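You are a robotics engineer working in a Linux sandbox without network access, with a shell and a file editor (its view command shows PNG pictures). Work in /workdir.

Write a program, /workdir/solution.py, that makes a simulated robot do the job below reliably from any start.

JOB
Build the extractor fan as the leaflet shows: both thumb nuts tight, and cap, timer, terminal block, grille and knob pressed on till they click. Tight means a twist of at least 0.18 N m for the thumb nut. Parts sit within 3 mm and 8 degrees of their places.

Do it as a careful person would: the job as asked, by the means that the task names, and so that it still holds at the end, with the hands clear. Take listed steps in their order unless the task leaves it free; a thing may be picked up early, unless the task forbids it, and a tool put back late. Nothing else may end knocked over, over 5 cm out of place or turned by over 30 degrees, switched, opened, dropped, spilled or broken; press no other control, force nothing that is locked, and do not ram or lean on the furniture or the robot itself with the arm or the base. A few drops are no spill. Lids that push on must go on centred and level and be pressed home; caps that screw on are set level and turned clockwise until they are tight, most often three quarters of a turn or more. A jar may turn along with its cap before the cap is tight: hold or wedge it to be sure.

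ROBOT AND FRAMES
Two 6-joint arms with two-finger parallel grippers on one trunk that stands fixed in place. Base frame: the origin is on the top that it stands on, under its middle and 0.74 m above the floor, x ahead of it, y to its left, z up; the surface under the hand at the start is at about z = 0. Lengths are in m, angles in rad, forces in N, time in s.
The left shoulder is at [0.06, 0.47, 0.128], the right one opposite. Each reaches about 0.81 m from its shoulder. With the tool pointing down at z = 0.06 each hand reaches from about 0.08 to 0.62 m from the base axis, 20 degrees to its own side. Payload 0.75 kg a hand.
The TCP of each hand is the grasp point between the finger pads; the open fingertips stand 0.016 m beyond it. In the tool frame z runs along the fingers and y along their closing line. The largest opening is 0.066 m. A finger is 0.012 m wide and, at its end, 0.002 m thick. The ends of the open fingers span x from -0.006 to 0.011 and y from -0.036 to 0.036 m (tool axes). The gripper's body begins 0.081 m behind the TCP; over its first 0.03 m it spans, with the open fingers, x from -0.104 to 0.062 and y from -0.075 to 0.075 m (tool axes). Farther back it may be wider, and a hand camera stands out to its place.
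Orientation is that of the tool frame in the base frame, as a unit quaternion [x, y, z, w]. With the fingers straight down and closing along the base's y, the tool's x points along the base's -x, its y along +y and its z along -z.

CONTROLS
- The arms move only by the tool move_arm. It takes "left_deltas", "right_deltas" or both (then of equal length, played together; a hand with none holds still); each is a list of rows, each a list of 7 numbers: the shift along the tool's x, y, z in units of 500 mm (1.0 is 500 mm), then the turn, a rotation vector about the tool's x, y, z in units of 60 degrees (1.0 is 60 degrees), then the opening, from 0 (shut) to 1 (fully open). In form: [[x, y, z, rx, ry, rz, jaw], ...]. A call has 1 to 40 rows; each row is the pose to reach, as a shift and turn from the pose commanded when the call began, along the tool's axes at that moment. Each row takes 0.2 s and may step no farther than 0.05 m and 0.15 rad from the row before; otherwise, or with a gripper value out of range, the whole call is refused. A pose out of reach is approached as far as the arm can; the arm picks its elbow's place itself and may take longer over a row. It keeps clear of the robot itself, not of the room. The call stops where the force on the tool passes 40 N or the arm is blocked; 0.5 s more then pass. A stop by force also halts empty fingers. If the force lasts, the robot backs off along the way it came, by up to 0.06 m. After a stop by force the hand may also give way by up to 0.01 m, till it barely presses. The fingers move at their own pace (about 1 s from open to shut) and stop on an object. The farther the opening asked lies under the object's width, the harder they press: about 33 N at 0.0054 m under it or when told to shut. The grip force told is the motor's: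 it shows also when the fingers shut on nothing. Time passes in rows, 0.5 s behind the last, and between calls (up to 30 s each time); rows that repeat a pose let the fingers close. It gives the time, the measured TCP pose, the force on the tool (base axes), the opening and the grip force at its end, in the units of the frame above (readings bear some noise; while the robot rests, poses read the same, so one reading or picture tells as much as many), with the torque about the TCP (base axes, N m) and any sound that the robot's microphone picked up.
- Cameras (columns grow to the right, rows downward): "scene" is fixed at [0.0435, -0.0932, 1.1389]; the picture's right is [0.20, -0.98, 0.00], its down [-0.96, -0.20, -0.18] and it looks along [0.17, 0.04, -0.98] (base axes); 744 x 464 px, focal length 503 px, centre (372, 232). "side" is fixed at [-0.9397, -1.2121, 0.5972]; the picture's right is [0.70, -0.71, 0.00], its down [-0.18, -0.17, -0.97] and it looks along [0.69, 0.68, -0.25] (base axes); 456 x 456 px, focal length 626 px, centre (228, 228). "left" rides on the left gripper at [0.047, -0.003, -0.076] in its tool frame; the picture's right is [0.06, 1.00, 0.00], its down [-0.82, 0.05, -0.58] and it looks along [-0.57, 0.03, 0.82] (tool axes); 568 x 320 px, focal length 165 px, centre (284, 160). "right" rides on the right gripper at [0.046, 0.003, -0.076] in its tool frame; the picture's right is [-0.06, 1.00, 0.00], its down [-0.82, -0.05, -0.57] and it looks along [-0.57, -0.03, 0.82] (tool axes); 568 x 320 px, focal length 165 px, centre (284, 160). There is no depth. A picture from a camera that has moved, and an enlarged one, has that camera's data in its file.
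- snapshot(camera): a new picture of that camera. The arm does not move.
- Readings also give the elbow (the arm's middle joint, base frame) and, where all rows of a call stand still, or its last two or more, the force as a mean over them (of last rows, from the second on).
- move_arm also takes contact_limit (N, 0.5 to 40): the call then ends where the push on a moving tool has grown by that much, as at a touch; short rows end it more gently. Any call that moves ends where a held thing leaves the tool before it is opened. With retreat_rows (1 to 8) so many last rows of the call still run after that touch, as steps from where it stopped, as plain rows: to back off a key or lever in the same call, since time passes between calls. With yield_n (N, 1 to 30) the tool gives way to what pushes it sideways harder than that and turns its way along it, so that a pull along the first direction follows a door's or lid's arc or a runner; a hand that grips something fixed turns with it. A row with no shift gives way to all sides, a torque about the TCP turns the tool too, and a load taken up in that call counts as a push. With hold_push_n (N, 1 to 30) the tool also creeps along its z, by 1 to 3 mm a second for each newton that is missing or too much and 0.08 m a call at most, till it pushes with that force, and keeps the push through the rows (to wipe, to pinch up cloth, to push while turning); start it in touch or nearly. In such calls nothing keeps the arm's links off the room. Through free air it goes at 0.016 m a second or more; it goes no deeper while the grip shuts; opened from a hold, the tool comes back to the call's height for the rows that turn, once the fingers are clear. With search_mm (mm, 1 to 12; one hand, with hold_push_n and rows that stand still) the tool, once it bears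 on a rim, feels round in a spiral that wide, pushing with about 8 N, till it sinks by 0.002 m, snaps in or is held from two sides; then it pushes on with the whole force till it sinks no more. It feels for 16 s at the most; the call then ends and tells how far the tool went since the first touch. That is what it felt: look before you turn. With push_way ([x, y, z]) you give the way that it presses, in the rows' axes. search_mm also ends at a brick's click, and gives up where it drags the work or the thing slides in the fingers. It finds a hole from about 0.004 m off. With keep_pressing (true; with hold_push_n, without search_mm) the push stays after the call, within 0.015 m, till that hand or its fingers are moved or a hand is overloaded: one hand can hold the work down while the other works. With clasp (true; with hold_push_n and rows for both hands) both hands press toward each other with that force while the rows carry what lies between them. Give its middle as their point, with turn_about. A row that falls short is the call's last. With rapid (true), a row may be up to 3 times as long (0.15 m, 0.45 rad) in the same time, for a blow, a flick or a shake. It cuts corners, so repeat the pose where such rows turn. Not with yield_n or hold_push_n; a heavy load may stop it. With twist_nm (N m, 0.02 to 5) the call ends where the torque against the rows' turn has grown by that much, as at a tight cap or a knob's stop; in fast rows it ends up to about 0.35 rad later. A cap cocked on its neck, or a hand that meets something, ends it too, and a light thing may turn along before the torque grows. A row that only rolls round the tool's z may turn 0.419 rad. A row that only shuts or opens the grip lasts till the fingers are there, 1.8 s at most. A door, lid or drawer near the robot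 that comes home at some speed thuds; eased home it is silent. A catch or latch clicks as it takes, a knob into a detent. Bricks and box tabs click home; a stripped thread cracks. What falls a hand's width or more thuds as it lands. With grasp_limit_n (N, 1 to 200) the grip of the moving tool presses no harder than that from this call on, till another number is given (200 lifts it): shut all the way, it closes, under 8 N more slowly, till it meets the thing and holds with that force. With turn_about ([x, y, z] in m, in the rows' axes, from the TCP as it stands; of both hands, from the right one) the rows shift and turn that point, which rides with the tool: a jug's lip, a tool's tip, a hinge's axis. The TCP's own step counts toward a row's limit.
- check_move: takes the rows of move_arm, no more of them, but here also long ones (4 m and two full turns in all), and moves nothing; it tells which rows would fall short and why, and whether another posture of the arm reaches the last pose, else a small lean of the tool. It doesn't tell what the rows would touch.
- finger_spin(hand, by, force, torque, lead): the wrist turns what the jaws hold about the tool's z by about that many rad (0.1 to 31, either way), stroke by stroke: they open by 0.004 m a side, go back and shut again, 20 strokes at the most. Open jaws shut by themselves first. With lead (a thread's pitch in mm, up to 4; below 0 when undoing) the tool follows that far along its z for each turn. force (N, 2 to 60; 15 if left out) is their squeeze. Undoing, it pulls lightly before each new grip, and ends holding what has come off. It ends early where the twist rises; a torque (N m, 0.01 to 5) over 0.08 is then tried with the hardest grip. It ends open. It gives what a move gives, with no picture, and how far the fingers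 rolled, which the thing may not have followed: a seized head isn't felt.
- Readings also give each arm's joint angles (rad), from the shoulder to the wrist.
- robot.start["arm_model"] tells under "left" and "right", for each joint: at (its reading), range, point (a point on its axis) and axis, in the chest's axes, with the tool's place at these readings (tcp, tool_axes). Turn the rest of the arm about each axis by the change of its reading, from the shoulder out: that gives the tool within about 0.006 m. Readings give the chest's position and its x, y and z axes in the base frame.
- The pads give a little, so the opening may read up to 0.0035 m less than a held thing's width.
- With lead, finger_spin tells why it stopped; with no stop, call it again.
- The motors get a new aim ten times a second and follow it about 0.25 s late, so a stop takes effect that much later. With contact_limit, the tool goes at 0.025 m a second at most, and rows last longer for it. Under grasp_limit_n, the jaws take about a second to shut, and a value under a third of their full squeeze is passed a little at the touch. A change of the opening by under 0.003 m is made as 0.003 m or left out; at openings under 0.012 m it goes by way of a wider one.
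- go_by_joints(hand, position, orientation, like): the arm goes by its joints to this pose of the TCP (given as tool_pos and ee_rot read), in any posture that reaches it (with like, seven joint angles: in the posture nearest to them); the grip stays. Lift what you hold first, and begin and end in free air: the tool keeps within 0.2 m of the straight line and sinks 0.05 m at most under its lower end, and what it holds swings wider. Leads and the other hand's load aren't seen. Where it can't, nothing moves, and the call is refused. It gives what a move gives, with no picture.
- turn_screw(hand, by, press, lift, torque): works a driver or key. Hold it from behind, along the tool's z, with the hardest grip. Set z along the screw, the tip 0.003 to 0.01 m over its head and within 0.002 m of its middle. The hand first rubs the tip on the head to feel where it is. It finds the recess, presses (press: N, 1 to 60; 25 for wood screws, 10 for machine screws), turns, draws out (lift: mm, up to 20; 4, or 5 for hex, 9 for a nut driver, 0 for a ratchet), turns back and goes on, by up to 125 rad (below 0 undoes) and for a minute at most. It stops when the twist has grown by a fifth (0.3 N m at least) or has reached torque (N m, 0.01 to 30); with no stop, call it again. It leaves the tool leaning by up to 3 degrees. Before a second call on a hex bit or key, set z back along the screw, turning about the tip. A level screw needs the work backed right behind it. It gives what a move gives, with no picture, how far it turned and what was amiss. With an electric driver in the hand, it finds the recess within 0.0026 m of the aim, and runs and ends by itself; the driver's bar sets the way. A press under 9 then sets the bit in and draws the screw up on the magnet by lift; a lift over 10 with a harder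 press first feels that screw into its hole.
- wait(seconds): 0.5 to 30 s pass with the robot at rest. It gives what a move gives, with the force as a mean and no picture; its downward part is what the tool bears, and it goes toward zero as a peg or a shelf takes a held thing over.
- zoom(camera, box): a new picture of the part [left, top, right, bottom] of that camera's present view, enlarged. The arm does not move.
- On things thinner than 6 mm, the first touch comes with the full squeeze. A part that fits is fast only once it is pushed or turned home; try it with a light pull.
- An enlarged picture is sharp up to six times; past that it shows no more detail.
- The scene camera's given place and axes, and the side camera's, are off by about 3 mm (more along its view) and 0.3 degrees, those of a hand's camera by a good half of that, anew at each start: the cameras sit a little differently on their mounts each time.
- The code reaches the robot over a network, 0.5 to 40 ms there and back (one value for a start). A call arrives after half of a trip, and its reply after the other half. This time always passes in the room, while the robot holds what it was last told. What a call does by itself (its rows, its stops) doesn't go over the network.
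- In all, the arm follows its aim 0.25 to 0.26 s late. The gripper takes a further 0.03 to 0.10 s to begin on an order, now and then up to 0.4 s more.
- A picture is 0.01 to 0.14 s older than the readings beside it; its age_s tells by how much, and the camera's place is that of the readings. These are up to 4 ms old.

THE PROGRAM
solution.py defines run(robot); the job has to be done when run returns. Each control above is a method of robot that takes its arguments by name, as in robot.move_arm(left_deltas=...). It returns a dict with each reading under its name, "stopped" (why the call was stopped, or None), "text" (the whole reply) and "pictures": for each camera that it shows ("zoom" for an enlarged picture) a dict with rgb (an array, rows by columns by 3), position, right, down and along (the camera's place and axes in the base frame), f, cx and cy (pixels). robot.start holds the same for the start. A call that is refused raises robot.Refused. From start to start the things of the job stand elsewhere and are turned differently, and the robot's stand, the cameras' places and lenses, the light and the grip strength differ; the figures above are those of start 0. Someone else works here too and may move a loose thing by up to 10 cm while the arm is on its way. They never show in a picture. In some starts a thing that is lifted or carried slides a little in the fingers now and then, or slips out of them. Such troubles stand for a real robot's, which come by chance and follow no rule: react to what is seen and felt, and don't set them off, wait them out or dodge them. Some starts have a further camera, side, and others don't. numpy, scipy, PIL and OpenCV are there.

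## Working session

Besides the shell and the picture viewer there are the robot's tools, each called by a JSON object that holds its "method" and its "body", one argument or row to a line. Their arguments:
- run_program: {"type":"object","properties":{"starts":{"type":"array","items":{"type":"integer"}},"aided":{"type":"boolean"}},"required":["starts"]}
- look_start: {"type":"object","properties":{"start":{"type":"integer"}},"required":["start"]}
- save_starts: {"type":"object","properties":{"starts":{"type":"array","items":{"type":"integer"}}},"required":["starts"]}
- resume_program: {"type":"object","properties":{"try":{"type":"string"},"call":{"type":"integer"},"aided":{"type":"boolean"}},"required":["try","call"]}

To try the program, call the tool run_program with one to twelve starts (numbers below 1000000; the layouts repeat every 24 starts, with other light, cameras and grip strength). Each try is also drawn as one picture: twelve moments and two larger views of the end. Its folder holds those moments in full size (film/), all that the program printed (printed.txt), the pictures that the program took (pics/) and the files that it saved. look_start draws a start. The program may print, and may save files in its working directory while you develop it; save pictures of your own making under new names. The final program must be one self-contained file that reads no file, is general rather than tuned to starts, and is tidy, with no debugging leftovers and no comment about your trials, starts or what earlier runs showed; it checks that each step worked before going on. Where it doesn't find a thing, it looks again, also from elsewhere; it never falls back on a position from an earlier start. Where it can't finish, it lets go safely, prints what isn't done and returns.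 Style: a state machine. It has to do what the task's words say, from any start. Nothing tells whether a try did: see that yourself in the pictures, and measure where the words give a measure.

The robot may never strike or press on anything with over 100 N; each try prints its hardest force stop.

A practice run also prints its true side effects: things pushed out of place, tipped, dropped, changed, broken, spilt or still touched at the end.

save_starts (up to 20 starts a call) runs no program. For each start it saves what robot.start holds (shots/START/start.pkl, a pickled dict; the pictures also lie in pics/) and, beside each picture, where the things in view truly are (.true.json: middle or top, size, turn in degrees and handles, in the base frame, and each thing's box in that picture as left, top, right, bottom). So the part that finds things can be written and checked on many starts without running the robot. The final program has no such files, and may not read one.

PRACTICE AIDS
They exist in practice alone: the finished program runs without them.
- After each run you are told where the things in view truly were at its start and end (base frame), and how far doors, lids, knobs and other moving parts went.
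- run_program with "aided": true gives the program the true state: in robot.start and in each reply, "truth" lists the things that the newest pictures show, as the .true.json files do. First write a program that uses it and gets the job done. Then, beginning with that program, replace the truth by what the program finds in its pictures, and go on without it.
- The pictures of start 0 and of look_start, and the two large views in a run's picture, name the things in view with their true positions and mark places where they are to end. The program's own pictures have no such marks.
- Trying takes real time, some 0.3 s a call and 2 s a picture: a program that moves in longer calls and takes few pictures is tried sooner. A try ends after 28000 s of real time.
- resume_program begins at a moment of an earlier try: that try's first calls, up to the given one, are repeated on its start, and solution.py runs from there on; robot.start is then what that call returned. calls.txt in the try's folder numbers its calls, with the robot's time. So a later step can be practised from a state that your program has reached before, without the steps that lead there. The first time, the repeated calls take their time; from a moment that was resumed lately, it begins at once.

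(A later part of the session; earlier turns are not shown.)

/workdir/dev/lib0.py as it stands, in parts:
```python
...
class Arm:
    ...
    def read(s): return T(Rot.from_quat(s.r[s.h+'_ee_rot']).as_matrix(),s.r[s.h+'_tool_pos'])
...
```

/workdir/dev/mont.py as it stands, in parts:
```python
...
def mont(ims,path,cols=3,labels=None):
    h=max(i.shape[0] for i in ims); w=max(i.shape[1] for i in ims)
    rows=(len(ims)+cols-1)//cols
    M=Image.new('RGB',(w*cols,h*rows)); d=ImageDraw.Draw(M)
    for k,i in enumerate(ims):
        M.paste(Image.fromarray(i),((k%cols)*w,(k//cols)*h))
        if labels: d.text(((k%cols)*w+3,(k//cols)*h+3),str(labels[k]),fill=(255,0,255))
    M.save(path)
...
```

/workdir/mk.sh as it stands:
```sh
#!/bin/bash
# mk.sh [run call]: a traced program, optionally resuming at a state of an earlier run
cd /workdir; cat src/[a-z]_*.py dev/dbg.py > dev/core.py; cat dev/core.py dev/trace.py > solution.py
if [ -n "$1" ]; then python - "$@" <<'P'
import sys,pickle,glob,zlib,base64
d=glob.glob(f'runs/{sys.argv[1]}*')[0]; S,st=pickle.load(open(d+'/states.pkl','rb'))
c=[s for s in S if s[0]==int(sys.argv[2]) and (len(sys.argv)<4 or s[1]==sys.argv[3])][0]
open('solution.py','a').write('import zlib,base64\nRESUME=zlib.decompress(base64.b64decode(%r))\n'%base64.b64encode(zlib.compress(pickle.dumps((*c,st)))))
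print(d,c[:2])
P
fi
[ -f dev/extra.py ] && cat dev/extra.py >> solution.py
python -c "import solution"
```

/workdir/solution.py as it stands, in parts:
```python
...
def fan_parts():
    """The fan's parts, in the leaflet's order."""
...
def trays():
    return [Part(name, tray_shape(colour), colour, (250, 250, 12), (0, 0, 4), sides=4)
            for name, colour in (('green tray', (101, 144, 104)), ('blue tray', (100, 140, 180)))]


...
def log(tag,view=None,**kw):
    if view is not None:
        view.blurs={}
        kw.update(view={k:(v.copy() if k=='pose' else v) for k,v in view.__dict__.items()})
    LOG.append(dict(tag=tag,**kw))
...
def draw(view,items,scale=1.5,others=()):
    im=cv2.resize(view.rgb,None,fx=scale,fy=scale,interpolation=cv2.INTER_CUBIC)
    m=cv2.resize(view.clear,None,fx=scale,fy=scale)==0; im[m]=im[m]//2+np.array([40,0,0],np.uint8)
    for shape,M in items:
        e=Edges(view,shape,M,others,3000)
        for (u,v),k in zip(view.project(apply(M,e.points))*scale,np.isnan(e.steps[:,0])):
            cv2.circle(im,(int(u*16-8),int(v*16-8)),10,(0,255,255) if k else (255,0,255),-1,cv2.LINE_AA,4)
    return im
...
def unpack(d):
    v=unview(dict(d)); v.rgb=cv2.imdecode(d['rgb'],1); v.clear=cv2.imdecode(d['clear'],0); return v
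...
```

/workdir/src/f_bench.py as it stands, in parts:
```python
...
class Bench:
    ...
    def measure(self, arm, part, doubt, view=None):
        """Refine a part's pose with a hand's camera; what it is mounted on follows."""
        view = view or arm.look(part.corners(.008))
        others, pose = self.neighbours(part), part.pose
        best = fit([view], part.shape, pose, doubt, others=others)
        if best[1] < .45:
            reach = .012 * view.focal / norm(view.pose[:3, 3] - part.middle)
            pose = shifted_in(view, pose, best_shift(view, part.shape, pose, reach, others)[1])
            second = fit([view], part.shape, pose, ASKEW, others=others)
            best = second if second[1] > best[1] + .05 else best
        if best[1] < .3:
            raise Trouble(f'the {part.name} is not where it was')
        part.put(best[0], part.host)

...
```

```bash
cd /workdir && cat src/g_job.py dev/trace.py dev/dbg.py dev/mont.py dev/truth.py
```

```text
# ---------------------------------------------------------------- the job

PARKED = {'left': tool_pose([.36, .52, .2]), 'right': tool_pose([.36, -.47, .2])}
STANDING_LEANS = (-40, -35, -30, 50, 55, 60)        # leans of a grip that can tip a part upright
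PROBES = ((0, 0), (0, 0), (.9, 0), (-.9, 0), (0, .9), (0, -.9), (1.2, 1.2), (-1.2, -1.2), (1.2, -1.2), (-1.2, 1.2))
PATIENCE = 6                # setbacks with one part before the job is given up


class Job(Bench):
    """The state machine: each state is a method that returns the next state."""

    def __init__(self, robot):
        super().__init__(robot)
        self.todo = list(self.parts)
        self.calibrated, self.setbacks = [], 0
        self.arm = self.left                        # the arm at work
        self.grip = self.opening = self.spot = None         # how the part is taken, and where it is set down
        self.taken_from = self.held_width = None

    @property
    def part(self):
        return self.todo[0]

    def run(self, state):
        while state:
            try:
                state = state()
            except (Trouble, self.robot.Refused) as trouble:
                print(f'{self.part.name}: {trouble}')
                self.setbacks += 1
                state = self.recover

    def fly(self, arm, pose, height=CRUISE):
        """Go up, across and down."""
        if arm.astray:
            arm.travel(cruising(arm.pose, height), pace=.015)
            arm.regain_aim()
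        way = [cruising(arm.pose, height), cruising(pose, height), pose]
        arm.travel(*[b for a, b in zip([arm.pose] + way, way) if np.abs(a - b).max() > .002] or [pose])

    def park(self, *arms):
        for arm in arms:
            if np.abs(arm.pose - PARKED[arm.side]).max() > .05:
                self.fly(arm, PARKED[arm.side])

    def take_up(self, arm, part, tool, opening):
        """Come down over a part, look once more, grip it and lift it a little."""
        grip, above = inv(part.pose) @ tool, max(.04, part.size[2] - part.pinch[2] + .01)
        arm.jaw = opening
        self.fly(arm, raised(tool, above), cruise_for(part))
        self.measure(arm, part, ON_TABLE)
        if norm((part.pose @ grip - tool)[:3, 3]) > .004:
            arm.travel(raised(part.pose @ grip, above))
        arm.settle(part.pose @ grip, MM)
        arm.grip(0, part.squeeze)
        if not -.003 < opening - arm.opening < .02 or arm.opening < .001:
            raise Trouble('the fingers did not close on it')
        self.taken_from, self.held_width = part.pose, arm.opening
        part.put(part.pose, arm)
        arm.travel(raised(arm.pose, .028), pace=.01)
        self.measure(arm, part, IN_HAND)

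    def let_go(self, arm, part, host=None):
        arm.relax()
        part.put(part.pose, host)
        arm.grip(min(arm.opening + .01, FULL_OPENING))
        arm.travel(raised(arm.pose, .045), pace=.01)

    def set_down(self, arm, part, pose):
        self.fly(arm, raised(pose @ inv(part.local), .015), min(CRUISE, arm.pose[2, 3]) if part is self.plate else CRUISE)
        self.measure(arm, part, IN_HAND)
        arm.settle(raised(pose @ inv(part.local), .002), .002)
        arm.push(max(part.pose[2, 3] - pose[2, 3], 0), 1.5)
        self.let_go(arm, part)
        part.put(frame(pose[:3, :3], [*part.pose[:2, 3], pose[2, 3]]))

    # -- the states

    def survey(self):
        """With the arms out of the way, see where everything is."""
        self.park(*self.arms)
        self.take_stock(self.scene_view())
        if self.plate.local is None:
            raise Trouble('the back plate is not in sight')
        if self.left not in self.calibrated:
            return self.learn_left
        if self.part is self.plate:
            return self.place_plate
        if self.right not in self.calibrated:
            return self.learn_right
        if self.part.local is None:
            raise Trouble('it is not in sight')
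        return self.inspect

    def learn_left(self):
        self.calibrate(self.left, (.015, .015, 1e-5, 1e-5, 1e-5, .02))
        self.calibrated.append(self.left)
        self.park(self.left)
        self.correct_scene()
        return self.survey

    def learn_right(self):
        self.calibrate(self.right, [1e-5] * 6)
        self.calibrated.append(self.right)
        return self.survey

    def place_plate(self):
        """Bring the back plate to where both arms reach all of it."""
        arm, plate = self.left, self.plate
        self.arm = arm
        goal = self.building_site()
        grips = [hand_at(plate.pinch, yaw * DEG) for yaw in (86, 266)]
        grip = min(grips, key=lambda g: max(abs(arm.joints_for(pose @ g)[5]) for pose in (plate.pose, goal)))
        self.take_up(arm, plate, plate.pose @ grip, .018)
        grip, over = inv(plate.local), upright(goal[:3, 3] + .025 * UP, yaw_of(plate.pose))
        swing = (arm.joints_for(goal @ grip) - arm.joints_for(over @ grip))[5]
        swing += wrapped(yaw_of(goal) - yaw_of(over) - swing)
        arm.travel(over @ grip, pace=.02)
        arm.travel(*[over @ upright((0, 0, 0), swing * k / 4) @ grip for k in range(1, 5)])
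        self.set_down(arm, plate, goal)
        self.measure_fan(arm)
        return self.done

    def building_site(self):
        """A free place for the back plate, with the hood's box toward the robot."""
        plate = self.plate
        footprint = np.array(list(itertools.product(np.arange(-.11, .111, .01), np.arange(-.092, .093, .008), [.009])))
        wanted = np.array([.275, .095, 0])
        offsets = itertools.product(np.arange(-4, 5) * .01, np.arange(-5, 6) * .01, [0])
        for offset in sorted(offsets, key=norm):
            pose = upright(wanted + offset, np.pi)
            stud = hand_at(apply(pose, self.nuts[0].seat * [-1, -1, 1]))
            if self.left.reaches(cruising(stud, CRUISE + .01)) and self.crowding(apply(pose, footprint), plate) == 0:
                return pose
        raise Trouble('there is no room for it')

    def inspect(self):
        """Take a close look at the next part."""
        part = self.part
        views = [(*self.viewpoint(arm, part.middle, .06 + part.size[0] / 2), arm) for arm in self.arms]
        cost, pose, arm = min(views, key=lambda view: view[0] + (view[2].sign * part.middle[1] > 0) * 10)
        if cost == np.inf:
            raise Trouble('it is out of reach')
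        self.arm, arm.jaw = arm, FULL_OPENING
        self.fly(arm, pose)
        view = arm.look(part.corners(.025))
        score, pose = recognise(view, part, self.floor_under(part.middle), .012, self.neighbours(part))
        if score < .35:
            part.ruled_out.append(part.pose[:3, 3])
            part.local = None
            raise Trouble('it is not where it was seen')
        part.put(pose)
        return self.find_top if part.sides == 2 else self.plan

    def find_top(self):
        """Tell a block's top from its foot."""
        arm, part = self.arm, self.part
        flip = frame(np.diag([1, -1, -1]), part.size * UP)
        if not stands(part):
            ends = [(*self.viewpoint(arm, part.middle, .07, [bearing(-pose[:3, 2])], (20, 35)), pose)
                    for pose in (part.pose, part.pose @ flip)]
            cost, tool, pose = min(ends, key=lambda end: end[0])
            part.put(pose)
            self.fly(arm, tool)
        if not self.top_is_marked(arm, part):
            part.put(part.pose @ flip)
        return self.plan

    def plan(self):
        """Choose the arm and the grip: straight to the seat if that can be, else by way of a free spot."""
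        part = self.part
        if stands(part):
            for arm, leans in ((self.left, [0]), (self.right, [] if part in self.nuts else [0, 20, -20, 30, -30])):
                grips = self.grips(arm, part, leans)
                ways = [(cost + self.easiest_seat(arm, part, grip, opening)[0], grip, opening)
                        for cost, grip, opening in grips[:40]]
                cost, self.grip, self.opening = min(ways, key=lambda way: way[0], default=(np.inf, None, None))
                if cost < np.inf:
                    self.arm, self.spot = arm, None
                    return self.pick

        def handy(pose):
            return self.left.reaches(cruising(hand_at(pose[:3, 3], bearing(pose[:3, 3] - self.left.shoulder)), .18))

        def facing(pose):
            return handy(pose) and pose[:3, 2] @ (pose[:3, 3] - self.left.shoulder) > 0

        level = part.pose[:3, :3]
        for arm in self.arms:
            for leans, axes, suits in ((() if stands(part) else STANDING_LEANS, np.eye(3), handy),
                                       ((0, 25), np.eye(3) if stands(part) else level, handy if stands(part) else facing)):
                grips = [way for way in self.grips(arm, part, leans) if (axes @ way[1][:3, 2])[2] < -.45][:3]
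                way = grips and self.easiest_spot(arm, part, grips, axes, suits)
                if way:
                    self.arm, (self.grip, self.opening, self.spot) = arm, way
                    return self.pick
        raise Trouble('there is no way to take it')

    def pick(self):
        self.park(*[arm for arm in self.arms if arm is not self.arm])
        self.take_up(self.arm, self.part, self.part.pose @ self.grip, self.opening)
        return self.mount if self.spot is None else self.relay

    def relay(self):
        """Set the part down where it can be taken better."""
        self.set_down(self.arm, self.part, self.spot)
        return self.inspect

    def mount(self):
        """Bring the part over its seat and feel it in."""
        arm, part, eye = self.arm, self.part, self.left
        cost, seat = self.easiest_seat(arm, part, inv(part.local), arm.opening + .01)
        if cost == np.inf:
            raise Trouble('it sits badly in the fingers')
        self.fly(arm, raised(part.on.pose @ seat @ inv(part.local), part.entry + .016), cruise_for(part))
        if eye is not arm:
            eye.jaw = FULL_OPENING
            self.fly(eye, hand_at(self.plate.middle + [0, .22, .09], -np.pi / 2, 25 * DEG), .17)
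        for probe in PROBES:
            self.measure_fan(eye)
            self.measure(eye, part, IN_HAND if eye is arm else ASKEW)
            goal = part.on.pose @ seat
            tool = moved(goal, np.r_[probe, 0, 0, 0, 0] * MM) @ inv(part.local)
            arm.settle(raised(tool, part.entry + .0025))
            arm.push(max(arm.pose[2, 3] - tool[2, 3] - part.entry + .002, 0), 2)
            height = part.pose[2, 3] - goal[2, 3]
            if part in self.nuts:
                return self.tighten
            if height < part.entry - .0012:
                break
            arm.travel(raised(tool, part.entry + .016), pace=.005)
        else:
            raise Trouble('it does not go in')
        arm.sounds = ''
        arm.push(max(height, 0), 2)
        for _ in range(5):
            if part.clicks and 'snap' not in arm.sounds:
                arm.push(0, 4)
        self.let_go(arm, part, part.on)
        return self.check

    def tighten(self):
        arm, part = self.arm, self.part
        arm.relax()
        for k in range(4):
            arm.take(self.robot.finger_spin(hand=arm.side, by=6.3, force=15, torque=.25, lead=1.))
            print(arm.reply['text'][:600])
            arm.lose_aim()
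            arm.look(part.corners(.02))
        raise SystemExit

    def check(self):
        """See that the part sits where it belongs."""
        part, eye = self.part, self.left
        self.measure_fan(eye)
        self.measure(eye, part, ASKEW)
        if norm(part.local[:3, 3] - part.seat) > .0025 or tilt_of(part.local) > 5 * DEG:
            raise Trouble('it does not sit right')
        part.put(part.on.pose @ upright([*part.local[:2, 3], part.seat[2]], yaw_of(part.local)), part.on)
        return self.done

    def done(self):
        print(f'{self.todo.pop(0).name}: in place')
        self.setbacks = 0
        return self.survey if self.todo else self.finish

    def recover(self):
        """After a setback, put back what is still held, and begin that step anew."""
        arm, part = self.arm, self.part
        if self.setbacks > PATIENCE + 2:
            return None
        if part.host is arm:
            arm.take(self.robot.wait(seconds=1.))
            if arm.opening > max(self.held_width - .004, .001):
                self.park(*[other for other in self.arms if other is not arm])
                self.set_down(arm, part, self.taken_from)
            else:
                part.host = part.local = None
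        if arm.jaw == 0:
            arm.grip(min(arm.opening + .01, FULL_OPENING))
        return self.survey if self.setbacks <= PATIENCE else self.finish

    def finish(self):
        self.park(*self.arms)


def run(robot):
    job = Job(robot)
    job.run(job.survey)


# ---- tracing, checkpoints
import traceback, io
RESUME=None
class Proxy:
    def __init__(self,robot,n=0): self._r=robot; self.n=n; self.start=robot.start; self.Refused=robot.Refused; self.last=robot.start
    def __getattr__(self,k):
        f=getattr(self._r,k)
        def g(**kw):
            self.n+=1; r=f(**kw)
            if k not in('snapshot','zoom'):
                self.last=r
                extra=[l for l in r['text'].split('\n') if l and not l.startswith(('left','right','t:','chest'))]
                if extra: print('    !',self.n,extra)
            return r
        return g
def wrap(cls,name):
    def deco(h):
        f=getattr(cls,name); setattr(cls,name,lambda *a,**k:h(f,*a,**k))
    return deco
_fit=fit; LAST=[]
def fit(views,shape,pose,*a,**k):
    r=_fit(views,shape,pose,*a,**k); LAST.append((views[0],r[0],r[1])); return r
def pack(view):
    d={k:v for k,v in view.__dict__.items() if k!='blurs'}; d['pose']=d['pose'].copy(); d['clear']=cv2.imencode('.png',d['clear'])[1]; d['rgb']=cv2.imencode('.jpg',d['rgb'],[1,97])[1]; return d
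def unpack(d):
    v=unview(dict(d)); v.rgb=cv2.imdecode(d['rgb'],1); v.clear=cv2.imdecode(d['clear'],0); return v
def world(J): return [(p.name,None if p.local is None else p.pose.copy(),'arm' if isinstance(p.host,Arm) else p.host and p.host.name) for p in J.parts+J.trays]
@wrap(Bench,'measure')
def _(f,J,arm,part,doubt,view=None):
    before=part.pose.copy(); LAST.clear()
    try: f(J,arm,part,doubt,view)
    finally:
        print('    see',len(LOG),part.name,' '.join('%.2f'%l[2] for l in LAST),mm(between(before,part.pose)))
        LOG.append(dict(tag=part.name,view=pack(LAST[0][0]),M=part.pose.copy(),before=before,world=world(J),doubt=doubt,i=J.parts.index(part)))
_rec=recognise
def recognise(view,part,spot,reach,others=()):
    r=_rec(view,part,spot,reach,others)
    if hasattr(view,'tool'):
        print('    rec',len(LOG),part.name,'%.2f'%r[0],mm(apply(r[1],part.size*UP/2)-spot),'tilt %d'%(tilt_of(r[1])/DEG)); LOG.append(dict(tag=part.name,view=pack(view),M=r[1],world=world(JOB),rec=spot))
    return r
@wrap(Bench,'take_stock')
def _(f,J,view):
    w=world(J); d=pack(view); f(J,view); w2=world(J)
    print('    stock',len(LOG),[(n,None if b is None else mm(b[:2,3]).round().tolist()) for (n,a,_),(_,b,_) in zip(w,w2) if b is None or a is not None and np.abs(a-b).max()>1e-6]); LOG.append(dict(tag='stock',view=d,world=w2,was=w))
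@wrap(Arm,'calibrate')
def _(f,A,s,*a):
    r=f(A,s,*a); LOG.append(dict(tag='cal',view=pack(LAST[-1][0]),M=LAST[-1][1],score=LAST[-1][2],sight=s[-1],side=A.side))
    if len(s)>=7: print('    cal',r[1].round(1),mm(between(a[0],r[0])))
    return r
def rel(A):
    p=JOB.part
    if p.host is A and p.on and JOB.spot is None: return mm(np.r_[(p.pose[:3,3]-apply(p.on.pose,p.seat))])
    return ''
@wrap(Arm,'settle')
def _(f,A,pose,*a):
    n=A.robot.n; f(A,pose,*a); print('    settle',A.robot.n-n,mm(between(pose,A.pose)))
@wrap(Arm,'push')
def _(f,A,d,F):
    p=A.pose; f(A,d,F); print('    push %.1f %g'%(d/MM,F),mm(between(p,A.pose)),rel(A),A.reply[A.side+'_contact_force'])
@wrap(Arm,'regain_aim')
def _(f,A):
    f(A); print('    regain',((A.joints-A.aim-A.sag(A.joints))*1e3).round(1))
@wrap(Arm,'grip')
def _(f,A,o,*a):
    f(A,o,*a)
    if o==0: print('    grip',A.opening,A.reply[A.side+'_finger_force'])
def snapshot(J):
    idx=lambda x:None if x is None else x.side if isinstance(x,Arm) else J.parts.index(x)
    return dict(arms=[{k:getattr(a,k) for k in('flaws','jaw','aim','heading','astray','mount','reply','told','joints','opening','sounds')}|{'reply':{k:v for k,v in a.reply.items() if k not in('pictures','truth')},'wide':pack(a.wide)|{'rgb':None}} for a in J.arms],
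      parts=[(idx(p.host),p.local,p.ruled_out) for p in J.parts+J.trays],todo=[idx(p) for p in J.todo],cal=[a.side for a in J.calibrated],arm=J.arm.side,scene=pack(J.scene)|{'rgb':None},
      rest={k:v for k,v in J.__dict__.items() if isinstance(v,(int,float,bool,str,np.ndarray,type(None)))})
def restore(J,S):
    get=lambda x:None if x is None else getattr(J,x) if isinstance(x,str) else J.parts[x]
    for a,d in zip(J.arms,S['arms']): a.__dict__.update(d); a.wide=unview(d['wide'])
    for p,(h,l,r) in zip(J.parts+J.trays,S['parts']): p.host,p.local,p.ruled_out=get(h),l,r
    J.todo=[get(i) for i in S['todo']]; J.calibrated=[get(s) for s in S['cal']]; J.arm=get(S['arm']); J.scene=unview(S['scene']); J.__dict__.update(S['rest'])
STATES=[]
def _state(name):
    @wrap(Job,name)
    def _(f,J):
        print('[%d] %s %s t=%d'%(J.robot.n,name,J.todo[0].name if J.todo else '',J.robot.last.get('t',0))); STATES.append((J.robot.n,name,pickle.dumps(snapshot(J))))
        return f(J)
for _n in 'survey learn_left learn_right place_plate inspect find_top plan pick relay mount tighten press check recover finish sweep give_up'.split():
    if hasattr(Job,_n): _state(_n)
def run(robot):
    global JOB
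    try:
        if RESUME:
            n,name,S,start=pickle.loads(RESUME); px=Proxy(robot,n); px.start=start; JOB=Job(px); restore(JOB,pickle.loads(S)); JOB.run(getattr(JOB,name))
        else:
            JOB=Job(Proxy(robot)); JOB.run(JOB.survey)
    except SystemExit: pass
    except Exception: traceback.print_exc(file=sys.stdout)
    finally:
        save(); st=dict(JOB.robot.start); st['pictures']={k:{**v,'rgb':v['rgb']*0} for k,v in st['pictures'].items()}; pickle.dump((STATES,st),open('states.pkl','wb'))
        import builtins; open('trace.txt','w').write(OUT.getvalue()); builtins.print('\n'.join(l for l in OUT.getvalue().split('\n') if not l.startswith((' ','[')) and 'in place' not in l)[-700:],'left:',[p.name for p in JOB.todo])
import sys
OUT=io.StringIO()
_print=print
def print(*a,**k): _print(*a,file=OUT)
traceback.print_exc=lambda file=None:OUT.write(traceback.format_exc()+'CRASH\n')
# ---- development helpers
import pickle,time
np.set_printoptions(precision=4,suppress=True,linewidth=200)
LOG=[]
def log(tag,view=None,**kw):
    if view is not None:
        view.blurs={}
        kw.update(view={k:(v.copy() if k=='pose' else v) for k,v in view.__dict__.items()})
    LOG.append(dict(tag=tag,**kw))
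def save(): pickle.dump(LOG,open('log.pkl','wb'))
def unview(d):
    v=View.__new__(View); v.__dict__.update(d); v.blurs={}; return v
def mm(c): return (np.asarray(c)*[1e3,1e3,1e3,57.3,57.3,57.3][:len(c)]).round(1)
def draw(view,items,scale=1.5,others=()):
    im=cv2.resize(view.rgb,None,fx=scale,fy=scale,interpolation=cv2.INTER_CUBIC)
    m=cv2.resize(view.clear,None,fx=scale,fy=scale)==0; im[m]=im[m]//2+np.array([40,0,0],np.uint8)
    for shape,M in items:
        e=Edges(view,shape,M,others,3000)
        for (u,v),k in zip(view.project(apply(M,e.points))*scale,np.isnan(e.steps[:,0])):
            cv2.circle(im,(int(u*16-8),int(v*16-8)),10,(0,255,255) if k else (255,0,255),-1,cv2.LINE_AA,4)
    return im
def true_pose(t): return upright([*t['centre'][:2],t.get('foot_top_z',[0])[0]],t.get('yaw',0)*DEG)
import sys,pickle,numpy as np
from PIL import Image,ImageDraw
def mont(ims,path,cols=3,labels=None):
    h=max(i.shape[0] for i in ims); w=max(i.shape[1] for i in ims)
    rows=(len(ims)+cols-1)//cols
    M=Image.new('RGB',(w*cols,h*rows)); d=ImageDraw.Draw(M)
    for k,i in enumerate(ims):
        M.paste(Image.fromarray(i),((k%cols)*w,(k//cols)*h))
        if labels: d.text(((k%cols)*w+3,(k//cols)*h+3),str(labels[k]),fill=(255,0,255))
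    M.save(path)
if __name__=='__main__':
    L=pickle.load(open(sys.argv[1],'rb'))
    idx=eval(sys.argv[2]); 
    mont([L[i]['pic']['rgb'] for i in idx],sys.argv[3],int(sys.argv[4]) if len(sys.argv)>4 else 3,[f"{i} {L[i]['tag']}" for i in idx])
import json,glob,numpy as np
def things(s):
    d={}
    for f in sorted(glob.glob(f'/workdir/shots/{s}/pics/*.true.json')):
        for t in json.load(open(f))['things']:
            k=t['name']
            if k=='thumb nut':
                k='nut1' if 'nut1' not in d or d['nut1']['centre']==t['centre'] else 'nut2'
            d.setdefault(k,t)
    return d
```

View /workdir/start0/pics/000_scene.png

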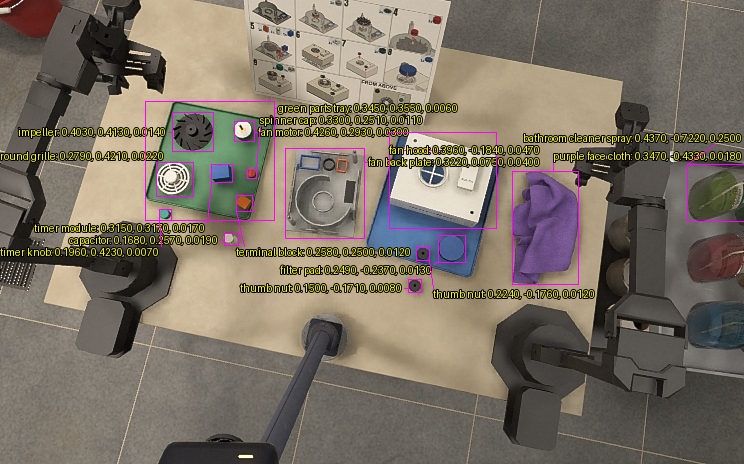

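```bash
cd /workdir && python - <<'E'
s=open('dev/trace.py').read()
s=s.replace("d['rgb']=cv2.imencode('.jpg',d['rgb'],[1,97])[1]; return d","d['rgb']=None if d['rgb'] is None else cv2.imencode('.jpg',d['rgb'],[1,97])[1]; return d")
s=s.replace("d['clear']=cv2.imencode('.png',d['clear'])[1];","d['clear']=cv2.imencode('.png',d['clear'])[1] if d['clear'].ndim==2 and d['clear'].shape[1]>1 else d['clear'];")
open('dev/trace.py','w').write(s)
E
./mk.sh 014 77 mount
```

```text
runs/014_start5 (77, 'mount')
```

{"method": "resume_program", "body": {
  "try": "014_start5",
  "call": 77,
  "aided": true
}}

```text
start 5: the program ran to its end; ended at 160 s after 2 calls; force stops 0; side effects: none; picture: runs/016_start5/film.png
truly, at the start (base frame, m): fan back plate middle [0.29, 0.1, 0.04], turned -26.0 degrees; fan motor middle [0.439, 0.29, 0.03], turned -87.0 degrees; impeller middle [0.416, 0.423, 0.014], turned -87.0 degrees; capacitor middle [0.285, 0.274, 0.023], turned -87.0 degrees; fan hood middle [0.4, -0.175, 0.047], turned -90.0 degrees; filter pad middle [0.258, -0.24, 0.013], turned -90.0 degrees; spinner cap middle [0.382, 0.338, 0.011], turned -87.0 degrees; timer module middle [0.36, 0.277, 0.02], turned -87.0 degrees; terminal block middle [0.196, 0.296, 0.008], turned 95.0 degrees; thumb nut middle [0.24, -0.149, 0.012], turned 41.0 degrees; thumb nut middle [0.16, -0.101, 0.008], turned 24.0 degrees; round grille middle [0.292, 0.425, 0.022], turned -87.0 degrees; timer knob middle [0.313, 0.332, 0.011], turned -116.0 degrees; purple face cloth middle [0.347, -0.433, 0.018], its own corners [[0.353, -0.424, 0.003], [0.462, -0.379, 0.003], [0.301, -0.505, 0.003], [0.203, -0.389, 0.004]], 34% lying open; bathroom cleaner spray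 middle [0.437, -0.722, 0.25], turned -8.0 degrees; sanitiser spray middle [0.308, -0.731, 0.25], turned -5.0 degrees
truly, at the end (base frame, m): fan back plate middle [0.28, 0.097, 0.04], turned 180.0 degrees; fan motor middle [0.436, 0.292, 0.03], turned -91.0 degrees; impeller middle [0.416, 0.423, 0.014], turned -87.0 degrees; capacitor middle [0.285, 0.274, 0.023], turned -87.0 degrees; fan hood middle [0.4, -0.175, 0.047], turned -90.0 degrees; filter pad middle [0.258, -0.24, 0.013], turned -90.0 degrees; spinner cap middle [0.382, 0.338, 0.011], turned -87.0 degrees; timer module middle [0.36, 0.277, 0.02], turned -87.0 degrees; terminal block middle [0.196, 0.296, 0.008], turned 95.0 degrees; thumb nut middle [0.24, -0.149, 0.012], turned 41.0 degrees; thumb nut middle [0.16, -0.101, 0.008], turned 24.0 degrees; round grille middle [0.292, 0.425, 0.022], turned -87.0 degrees; timer knob middle [0.313, 0.332, 0.011], turned -116.0 degrees; green parts tray middle [0.361, 0.362, 0.006], turned -87.0 degrees; purple face cloth middle [0.347, -0.433, 0.018], its own corners [[0.353, -0.424, 0.003], [0.462, -0.379, 0.003], [0.301, -0.505, 0.003], [0.203, -0.389, 0.004]], 34% lying open; bathroom cleaner spray middle [0.437, -0.722, 0.25], turned -8.0 degrees
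motor: stopped in row 5 (left hand): the held thing left the tool; the commanded pose is now the measured one
Traceback (most recent call last):
TypeError: unsupported operand type(s) for -: 'NoneType' and 'float'
CRASH
 left: ['motor', 'impeller', 'cap', 'terminal block', 'capacitor', 'timer', 'hood', 'thumb nut', 'thumb nut', 'filter pad', 'knob', 'grille']
```

```bash
cd /workdir && python - <<'E'
s=open('dev/trace.py').read()
s=s.replace("J.__dict__.update(S['rest'])\n","J.__dict__.update(S['rest'])\n    if J.held_width is None: J.held_width=J.arm.opening\n")
open('dev/trace.py','w').write(s)
E
./mk.sh 014 77 mount
```

```text
runs/014_start5 (77, 'mount')
```

{"method": "resume_program", "body": {
  "try": "014_start5",
  "call": 77,
  "aided": true
}}

```text
start 5: the program ran to its end; ended at 231 s after 58 calls; force stops 0; side effects: none; picture: runs/017_start5/film.png
truly, at the start (base frame, m): fan back plate middle [0.29, 0.1, 0.04], turned -26.0 degrees; fan motor middle [0.439, 0.29, 0.03], turned -87.0 degrees; impeller middle [0.416, 0.423, 0.014], turned -87.0 degrees; capacitor middle [0.285, 0.274, 0.023], turned -87.0 degrees; fan hood middle [0.4, -0.175, 0.047], turned -90.0 degrees; filter pad middle [0.258, -0.24, 0.013], turned -90.0 degrees; spinner cap middle [0.382, 0.338, 0.011], turned -87.0 degrees; timer module middle [0.36, 0.277, 0.02], turned -87.0 degrees; terminal block middle [0.196, 0.296, 0.008], turned 95.0 degrees; thumb nut middle [0.24, -0.149, 0.012], turned 41.0 degrees; thumb nut middle [0.16, -0.101, 0.008], turned 24.0 degrees; round grille middle [0.292, 0.425, 0.022], turned -87.0 degrees; timer knob middle [0.313, 0.332, 0.011], turned -116.0 degrees; purple face cloth middle [0.347, -0.433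, 0.018], its own corners [[0.353, -0.424, 0.003], [0.462, -0.379, 0.003], [0.301, -0.505, 0.003], [0.203, -0.389, 0.004]], 34% lying open; bathroom cleaner spray middle [0.437, -0.722, 0.25], turned -8.0 degrees; sanitiser spray middle [0.308, -0.731, 0.25], turned -5.0 degrees
truly, at the end (base frame, m): fan back plate middle [0.28, 0.097, 0.04], turned 180.0 degrees; fan motor middle [0.304, 0.097, 0.031], turned -130.0 degrees; impeller middle [0.416, 0.423, 0.014], turned -87.0 degrees; capacitor middle [0.285, 0.274, 0.023], turned -87.0 degrees; fan hood middle [0.4, -0.175, 0.047], turned -90.0 degrees; filter pad middle [0.258, -0.24, 0.013], turned -90.0 degrees; spinner cap middle [0.382, 0.338, 0.011], turned -87.0 degrees; timer module middle [0.36, 0.277, 0.02], turned -87.0 degrees; terminal block middle [0.196, 0.296, 0.008], turned 95.0 degrees; thumb nut middle [0.24, -0.149, 0.012], turned 41.0 degrees; thumb nut middle [0.16, -0.101, 0.008], turned 24.0 degrees; round grille middle [0.292, 0.425, 0.022], turned -87.0 degrees; timer knob middle [0.313, 0.332, 0.011], turned -116.0 degrees; purple face cloth middle [0.347, -0.433, 0.018], its own corners [[0.353, -0.424, 0.003], [0.462, -0.379, 0.003], [0.301, -0.505, 0.003], [0.203, -0.389, 0.004]], 34% lying open; green parts tray middle [0.361, 0.362, 0.006], turned -87.0 degrees; bathroom cleaner spray middle [0.437, -0.722, 0.25], turned -8.0 degrees
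motor: stopped in row 5 (left hand): the held thing left the tool; the commanded pose is now the measured one
motor: stopped in row 6 (left hand): the held thing left the tool; the commanded pose is now the measured one
impeller: it is not where it was seen
impeller: it is not in sight
impeller: it is not in sight
impeller: it is not in sight
impeller: it is not in sight
impeller: it is not in sight
impeller: it is not in sight
 left: ['impeller', 'cap', 'terminal block', 'capacitor', 'timer', 'hood', 'thumb nut', 'thumb nut', 'filter pad', 'knob', 'grille']
```

```bash
cd /workdir && cat runs/017_start5/trace.txt | cut -c1-260
```

```text
[77] mount motor t=156
    ! 78 ['stopped in row 5 (left hand): the held thing left the tool; the commanded pose is now the measured one']
motor: stopped in row 5 (left hand): the held thing left the tool; the commanded pose is now the measured one
[78] recover motor t=158
[80] survey motor t=160
    regain [-2.5 14.6  7.2  3.   0.1 -1.6]
    stock 0 []
[84] inspect motor t=165
    rec 1 motor 0.43 [ 0.2 -1.4 24.8] tilt 0
[86] plan motor t=169
[86] pick motor t=169
    see 2 motor 0.46 [-0.5  0.4  0.8 -0.  -0.   0. ]
    settle 3 [-0.4  0.6  1.   0.1  0.1 -0.1]
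    grip 0.0407 33.4
    see 3 motor 0.52 [ 0.2 -0.1  0.6  0.  -0.1 -0. ]
[94] mount motor t=180
    ! 95 ['stopped in row 6 (left hand): the held thing left the tool; the commanded pose is now the measured one']
motor: stopped in row 6 (left hand): the held thing left the tool; the commanded pose is now the measured one
[95] recover motor t=182
[97] survey motor t=184
    regain [ 0.4 11.8  5.5 -1.1  2.   0.4]
    stock 4 []
[101] inspect motor t=189
    rec 5 motor 0.52 [ 0.1 -1.2 24.9] tilt 0
[103] plan motor t=193
[103] pick motor t=193
    see 6 motor 0.54 [-0.3  0.2  1.2 -0.1 -0.  -0. ]
    settle 3 [ 0.3 -0.  -0.4 -0.1  0.   0.1]
    grip 0.0409 32.8
    see 7 motor 0.53 [ 0.2  0.2 -0.4  0.1 -0.2 -0. ]
[111] mount motor t=204
    see 8 back plate 0.59 [-0.2  0.1  0.1 -0.   0.1 -0. ]
    see 9 motor 0.39 0.52 [-0.3  1.  -1.6  2.7  0.9 -0.2]
    settle 2 [ 0.1  0.5 -0.6 -0.1 -0.1 -0.1]
    push 3.9 2 [-0.5  0.1 -3.5 -0.4 -0.   0.3] [-0.4  0.4  5.5] [1.4, -1.8, 1.3]
    push 5.5 2 [ 0.3  0.3 -5.6  0.1  0.1 -0.1] [-0.1  0.7 -0.1] [-2.8, 3.8, 1.2]
[121] check motor t=218
    see 10 back plate 0.59 [ 0.1 -0.1  0.  -0.   0.   0. ]
    see 11 motor 0.55 [-0.1 -0.1  0.4  0.  -0.2 -0. ]
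motor: in place
[123] survey impeller t=218
    stock 12 []
[126] inspect impeller t=224
    rec 13 impeller 0.29 [ 0.3 -1.   9.5] tilt 0
impeller: it is not where it was seen
[128] recover impeller t=226
[128] survey impeller t=226
    stock 14 [('impeller', None)]
impeller: it is not in sight
[130] recover impeller t=229
[130] survey impeller t=229
    stock 15 [('impeller', None)]
impeller: it is not in sight
[131] recover impeller t=229
[131] survey impeller t=229
    stock 16 [('impeller', None)]
impeller: it is not in sight
[132] recover impeller t=229
[132] survey impeller t=229
    stock 17 [('impeller', None)]
impeller: it is not in sight
[133] recover impeller t=229
[133] survey impeller t=229
    stock 18 [('impeller', None)]
impeller: it is not in sight
[134] recover impeller t=229
[134] survey impeller t=229
    stock 19 [('impeller', None)]
impeller: it is not in sight
[135] recover impeller t=229
[135] finish impeller t=229
```

```bash
cd /workdir && cat > dev/show.py <<'E'
# show.py run idx... : overlay pictures of log entries -> pics/show.png
import sys,glob,pickle
sys.path[:0]=['/workdir','/workdir/dev']
from solution import *
from mont import mont
def load(run):
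    d=sorted(glob.glob(f'/workdir/runs/{run}*'))[0]; return pickle.load(open(d+'/log.pkl','rb'))
P=fan_parts()+trays()
def items(e):
    if e['tag']=='stock': return [(p.shape,w[1]) for p,w in zip(P,e['world']) if w[1] is not None]
    if e['tag']=='cal': return [(P[0].shape,e['M'])]
    return [(next(p for p in P if p.name==e['tag']).shape,e['M'])]
if __name__=='__main__':
    L=load(sys.argv[1]); ims=[];lab=[]
    raw='-r' in sys.argv; idx=[int(a) for a in sys.argv[2:] if a[0]!='-']
    for i in idx:
        e=L[i]; v=unpack(e['view']); sc=1.4 if len(idx)*(1+raw)>1 else 2
        if raw: ims.append(cv2.resize(v.rgb,None,fx=sc,fy=sc,interpolation=cv2.INTER_CUBIC)); lab.append(f"{i} {e['tag']}")
        ims.append(draw(v,items(e),sc)); lab.append(f"{i} {e['tag']}")
    mont(ims,'/workdir/pics/show.png',min(2,len(ims)),lab)
E
python dev/show.py 017 13 9 -r
```

```text
(no output)
```

View /workdir/pics/show.png

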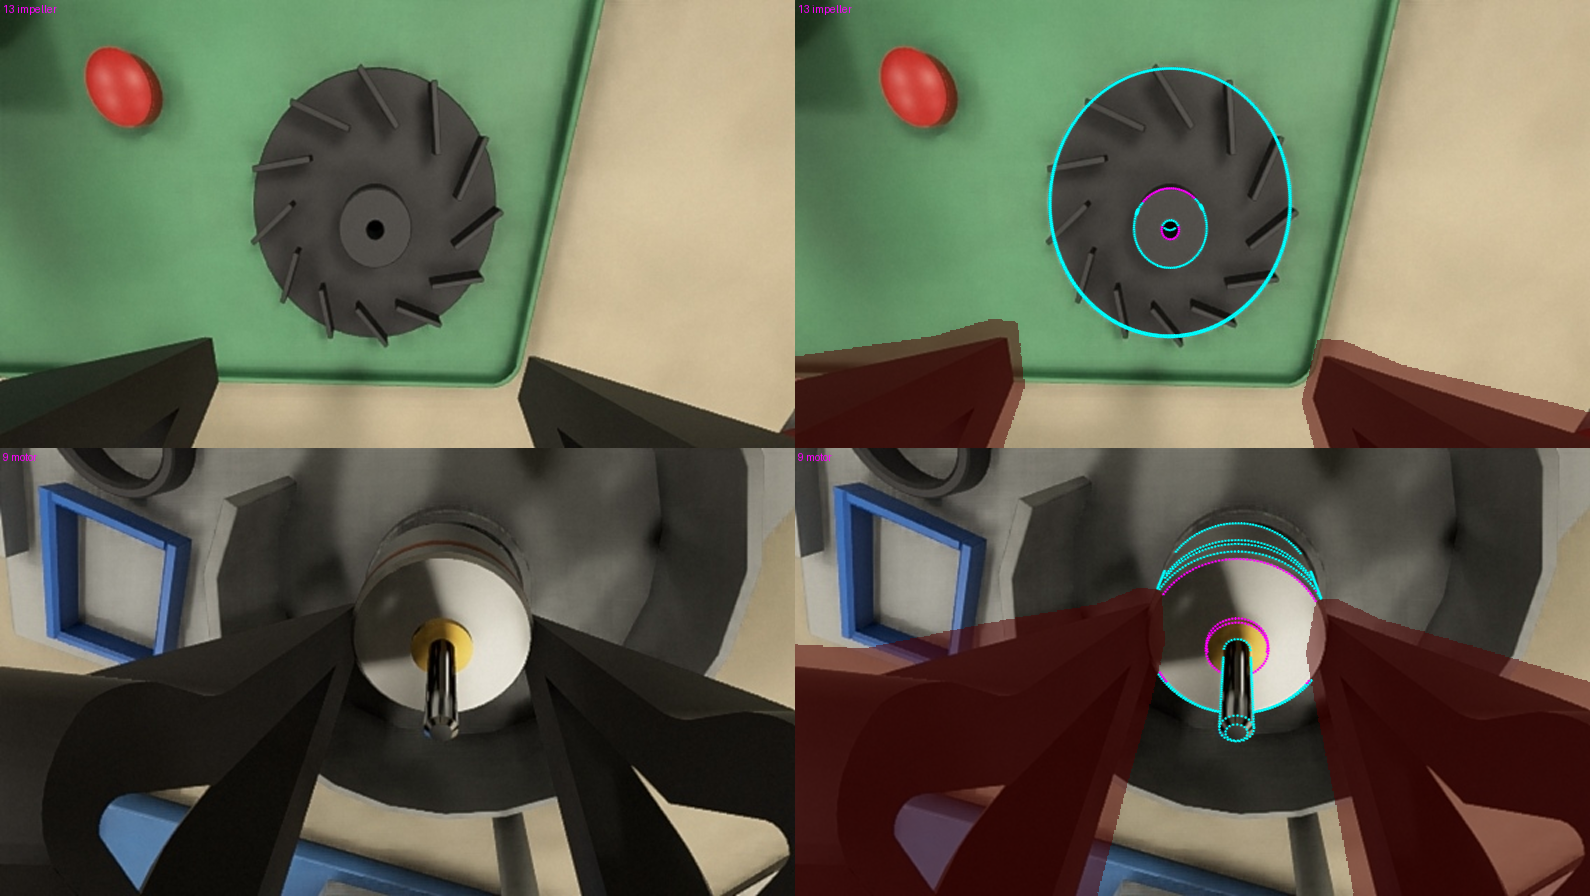

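```bash
cd /workdir && sed -i 's/if score < .35:\n            part.ruled/X/' src/g_job.py && python - <<'E'
s=open('src/g_job.py').read()
s=s.replace("if score < .35:","if score < .2:")
open('src/g_job.py','w').write(s)
s=open('src/f_bench.py').read()
s=s.replace("if best[1] < .3:","if best[1] < .2:")
open('src/f_bench.py','w').write(s)
E
./mk.sh 017 126 inspect; tail -3 runs/017_start5/calls.txt; grep -n "" runs/017_start5/calls.txt | sed -n '75,82p' | cut -c1-150
```

```text
runs/017_start5 (126, 'inspect')
133 230.5 s zoom
134 230.9 s zoom
135 231.3 s zoom
75:75 154.5 s move_arm
76:76 156.1 s move_arm
77:77 156.1 s zoom
78:78 158.2 s move_arm
79:79 159.7 s wait
80:80 160.8 s move_arm
81:81 161.9 s move_arm
82:82 162.7 s go_by_joints
```

{"method": "resume_program", "body": {
  "try": "017_start5",
  "call": 126,
  "aided": true
}}

```text
start 5: the program ran to its end; ended at 282 s after 38 calls; force stops 0; side effects: none; picture: runs/018_start5/film.png
truly, at the start (base frame, m): fan back plate middle [0.29, 0.1, 0.04], turned -26.0 degrees; fan motor middle [0.439, 0.29, 0.03], turned -87.0 degrees; impeller middle [0.416, 0.423, 0.014], turned -87.0 degrees; capacitor middle [0.285, 0.274, 0.023], turned -87.0 degrees; fan hood middle [0.4, -0.175, 0.047], turned -90.0 degrees; filter pad middle [0.258, -0.24, 0.013], turned -90.0 degrees; spinner cap middle [0.382, 0.338, 0.011], turned -87.0 degrees; timer module middle [0.36, 0.277, 0.02], turned -87.0 degrees; terminal block middle [0.196, 0.296, 0.008], turned 95.0 degrees; thumb nut middle [0.24, -0.149, 0.012], turned 41.0 degrees; thumb nut middle [0.16, -0.101, 0.008], turned 24.0 degrees; round grille middle [0.292, 0.425, 0.022], turned -87.0 degrees; timer knob middle [0.313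, 0.332, 0.011], turned -116.0 degrees; purple face cloth middle [0.347, -0.433, 0.018], its own corners [[0.353, -0.424, 0.003], [0.462, -0.379, 0.003], [0.301, -0.505, 0.003], [0.203, -0.389, 0.004]], 34% lying open; bathroom cleaner spray middle [0.437, -0.722, 0.25], turned -8.0 degrees; sanitiser spray middle [0.308, -0.731, 0.25], turned -5.0 degrees
truly, at the end (base frame, m): fan back plate middle [0.292, 0.109, 0.04], turned -179.0 degrees; fan motor middle [0.346, 0.526, 0.026], turned -63.0 degrees; impeller middle [0.316, 0.11, 0.023], turned -132.0 degrees; capacitor middle [0.285, 0.274, 0.023], turned -87.0 degrees; fan hood middle [0.4, -0.175, 0.047], turned -90.0 degrees; filter pad middle [0.258, -0.24, 0.013], turned -90.0 degrees; spinner cap middle [0.382, 0.338, 0.011], turned -87.0 degrees; timer module middle [0.36, 0.277, 0.02], turned -87.0 degrees; terminal block middle [0.196, 0.296, 0.008], turned 95.0 degrees; thumb nut middle [0.24, -0.149, 0.012], turned 41.0 degrees; thumb nut middle [0.16, -0.101, 0.008], turned 24.0 degrees; round grille middle [0.292, 0.425, 0.022], turned -87.0 degrees; timer knob middle [0.313, 0.332, 0.011], turned -116.0 degrees; purple face cloth middle [0.347, -0.433, 0.018], its own corners [[0.353, -0.424, 0.003], [0.462, -0.379, 0.003], [0.301, -0.505, 0.003], [0.203, -0.389, 0.004]], 34% lying open; green parts tray middle [0.361, 0.362, 0.006], turned -87.0 degrees; bathroom cleaner spray middle [0.437, -0.722, 0.25], turned -8.0 degrees
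impeller: it does not sit right
impeller: it is not where it was seen
impeller: it is not in sight
impeller: it is not in sight
impeller: it is not in sight
impeller: it is not in sight
impeller: it is not in sight
 left: ['impeller', 'cap', 'terminal block', 'capacitor', 'timer', 'hood', 'thumb nut', 'thumb nut', 'filter pad', 'knob', 'grille']
```

```bash
cd /workdir && cat runs/018_start5/trace.txt | cut -c1-220 | head -50; sed -n '112,170p' runs/018_start5/calls.txt | tr '\n' ';'
```

```text
[126] inspect impeller t=227
    rec 0 impeller 0.20 [ 0.4 -1.1  9.3] tilt 0
[128] plan impeller t=230
[128] pick impeller t=230
    see 1 impeller 0.66 [-0.2 -0.2  1.1  0.   0.  -0. ]
    settle 4 [-0.2  0.2 -1.2  0.   0.  -0.2]
    grip 0.0248 32.7
    see 2 impeller 0.64 [ 0.1 -0.1  0.2 -0.  -0.1 -0. ]
[137] mount impeller t=243
    see 3 back plate 0.06 0.60 [11.4 12.2 -0.1  0.1 -0.1  1.5]
    see 4 impeller 0.63 [-0.  -0.4 -0.1  0.1  0.1 -0. ]
    settle 6 [-0.6  0.6 -0.2  0.2  0.1 -0.3]
    push 4.3 2 [ 0.8 -0.5 -4.5 -0.1 -0.1 -0.1] [ 0.2  0.2 24.8] [1.3, -1.9, 3.5]
    push 24.8 2 [  0.1  -0.2 -26.    0.1   0.2   0. ] [ 0.2  0.1 -1.2] [0.9, 0.0, 1.9]
[152] check impeller t=265
    see 5 back plate 0.61 [ 0.2 -0.1 -0.1 -0.   0.1  0.1]
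    see 6 impeller 0.32 0.25 [-1.2 -0.3 -6.6 -5.  -0.5 -0.2]
impeller: it does not sit right
[154] recover impeller t=265
[154] survey impeller t=265
    stock 7 []
[156] inspect impeller t=270
    rec 8 impeller 0.00 [0.  0.  9.5] tilt 0
impeller: it is not where it was seen
[158] recover impeller t=275
[158] survey impeller t=275
    stock 9 [('impeller', None)]
impeller: it is not in sight
[160] recover impeller t=280
[160] survey impeller t=280
    stock 10 [('impeller', None)]
impeller: it is not in sight
[161] recover impeller t=280
[161] survey impeller t=280
    stock 11 [('impeller', None)]
impeller: it is not in sight
[162] recover impeller t=280
[162] survey impeller t=280
    stock 12 [('impeller', None)]
impeller: it is not in sight
[163] recover impeller t=280
[163] survey impeller t=280
    stock 13 [('impeller', None)]
impeller: it is not in sight
[164] recover impeller t=280
[164] finish impeller t=280
112 212.2 s move_arm;113 212.2 s snapshot;114 212.3 s zoom;115 213.8 s move_arm;116 214.7 s move_arm;117 216.1 s move_arm;118 217.6 s move_arm;119 218.5 s move_arm;120 220.0 s move_arm;121 222.0 s move_arm;122 222.0 s snapshot;123 222.1 s zoom;124 227.1 s move_arm;125 227.8 s move_arm;126 227.8 s zoom;127 230.3 s move_arm;128 230.3 s zoom;129 236.1 s move_arm;130 236.1 s zoom;131 237.7 s move_arm;132 238.8 s move_arm;133 239.9 s move_arm;134 240.8 s move_arm;135 242.0 s move_arm;136 243.5 s move_arm;137 243.5 s zoom;138 248.6 s move_arm;139 249.3 s move_arm;140 249.4 s snapshot;141 249.6 s zoom;142 251.0 s move_arm;143 252.3 s move_arm;144 253.6 s move_arm;145 254.6 s move_arm;146 255.5 s move_arm;147 256.4 s move_arm;148 257.9 s move_arm;149 261.5 s move_arm;150 262.4 s move_arm;151 263.6 s move_arm;152 265.5 s move_arm;153 265.5 s snapshot;154 265.6 s zoom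;155 270.7 s move_arm;156 270.7 s zoom;157 275.8 s move_arm;158 275.8 s zoom;159 280.6 s move_arm;160 280.6 s zoom;161 280.9 s zoom;162 281.1 s zoom;163 281.4 s zoom;164 281.6 s zoom;
```

View /workdir/runs/018_start5/film.png

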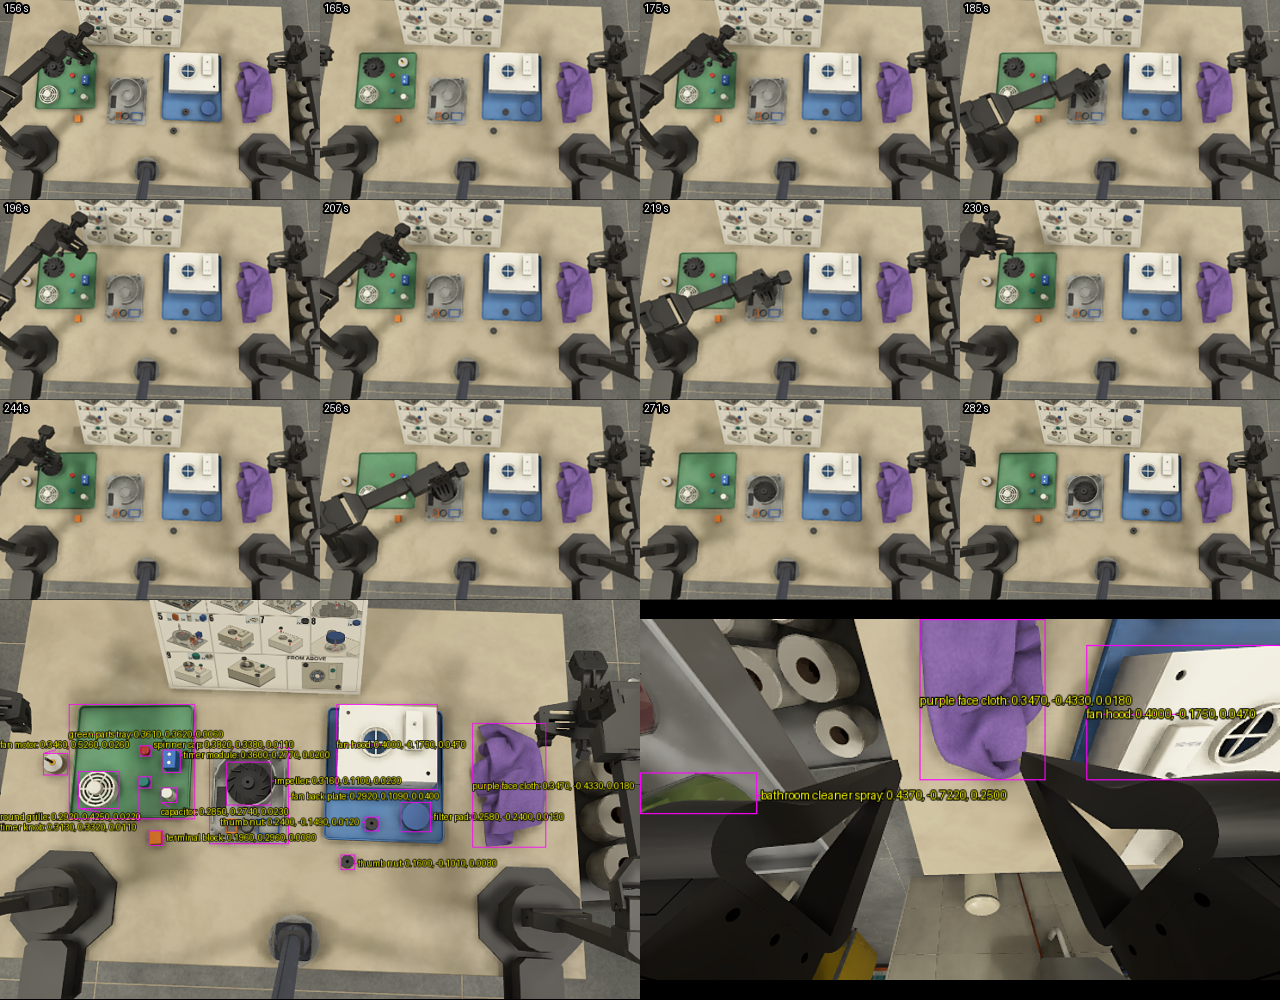

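```bash
cd /workdir && ./mk.sh
```

```text
(no output)
```

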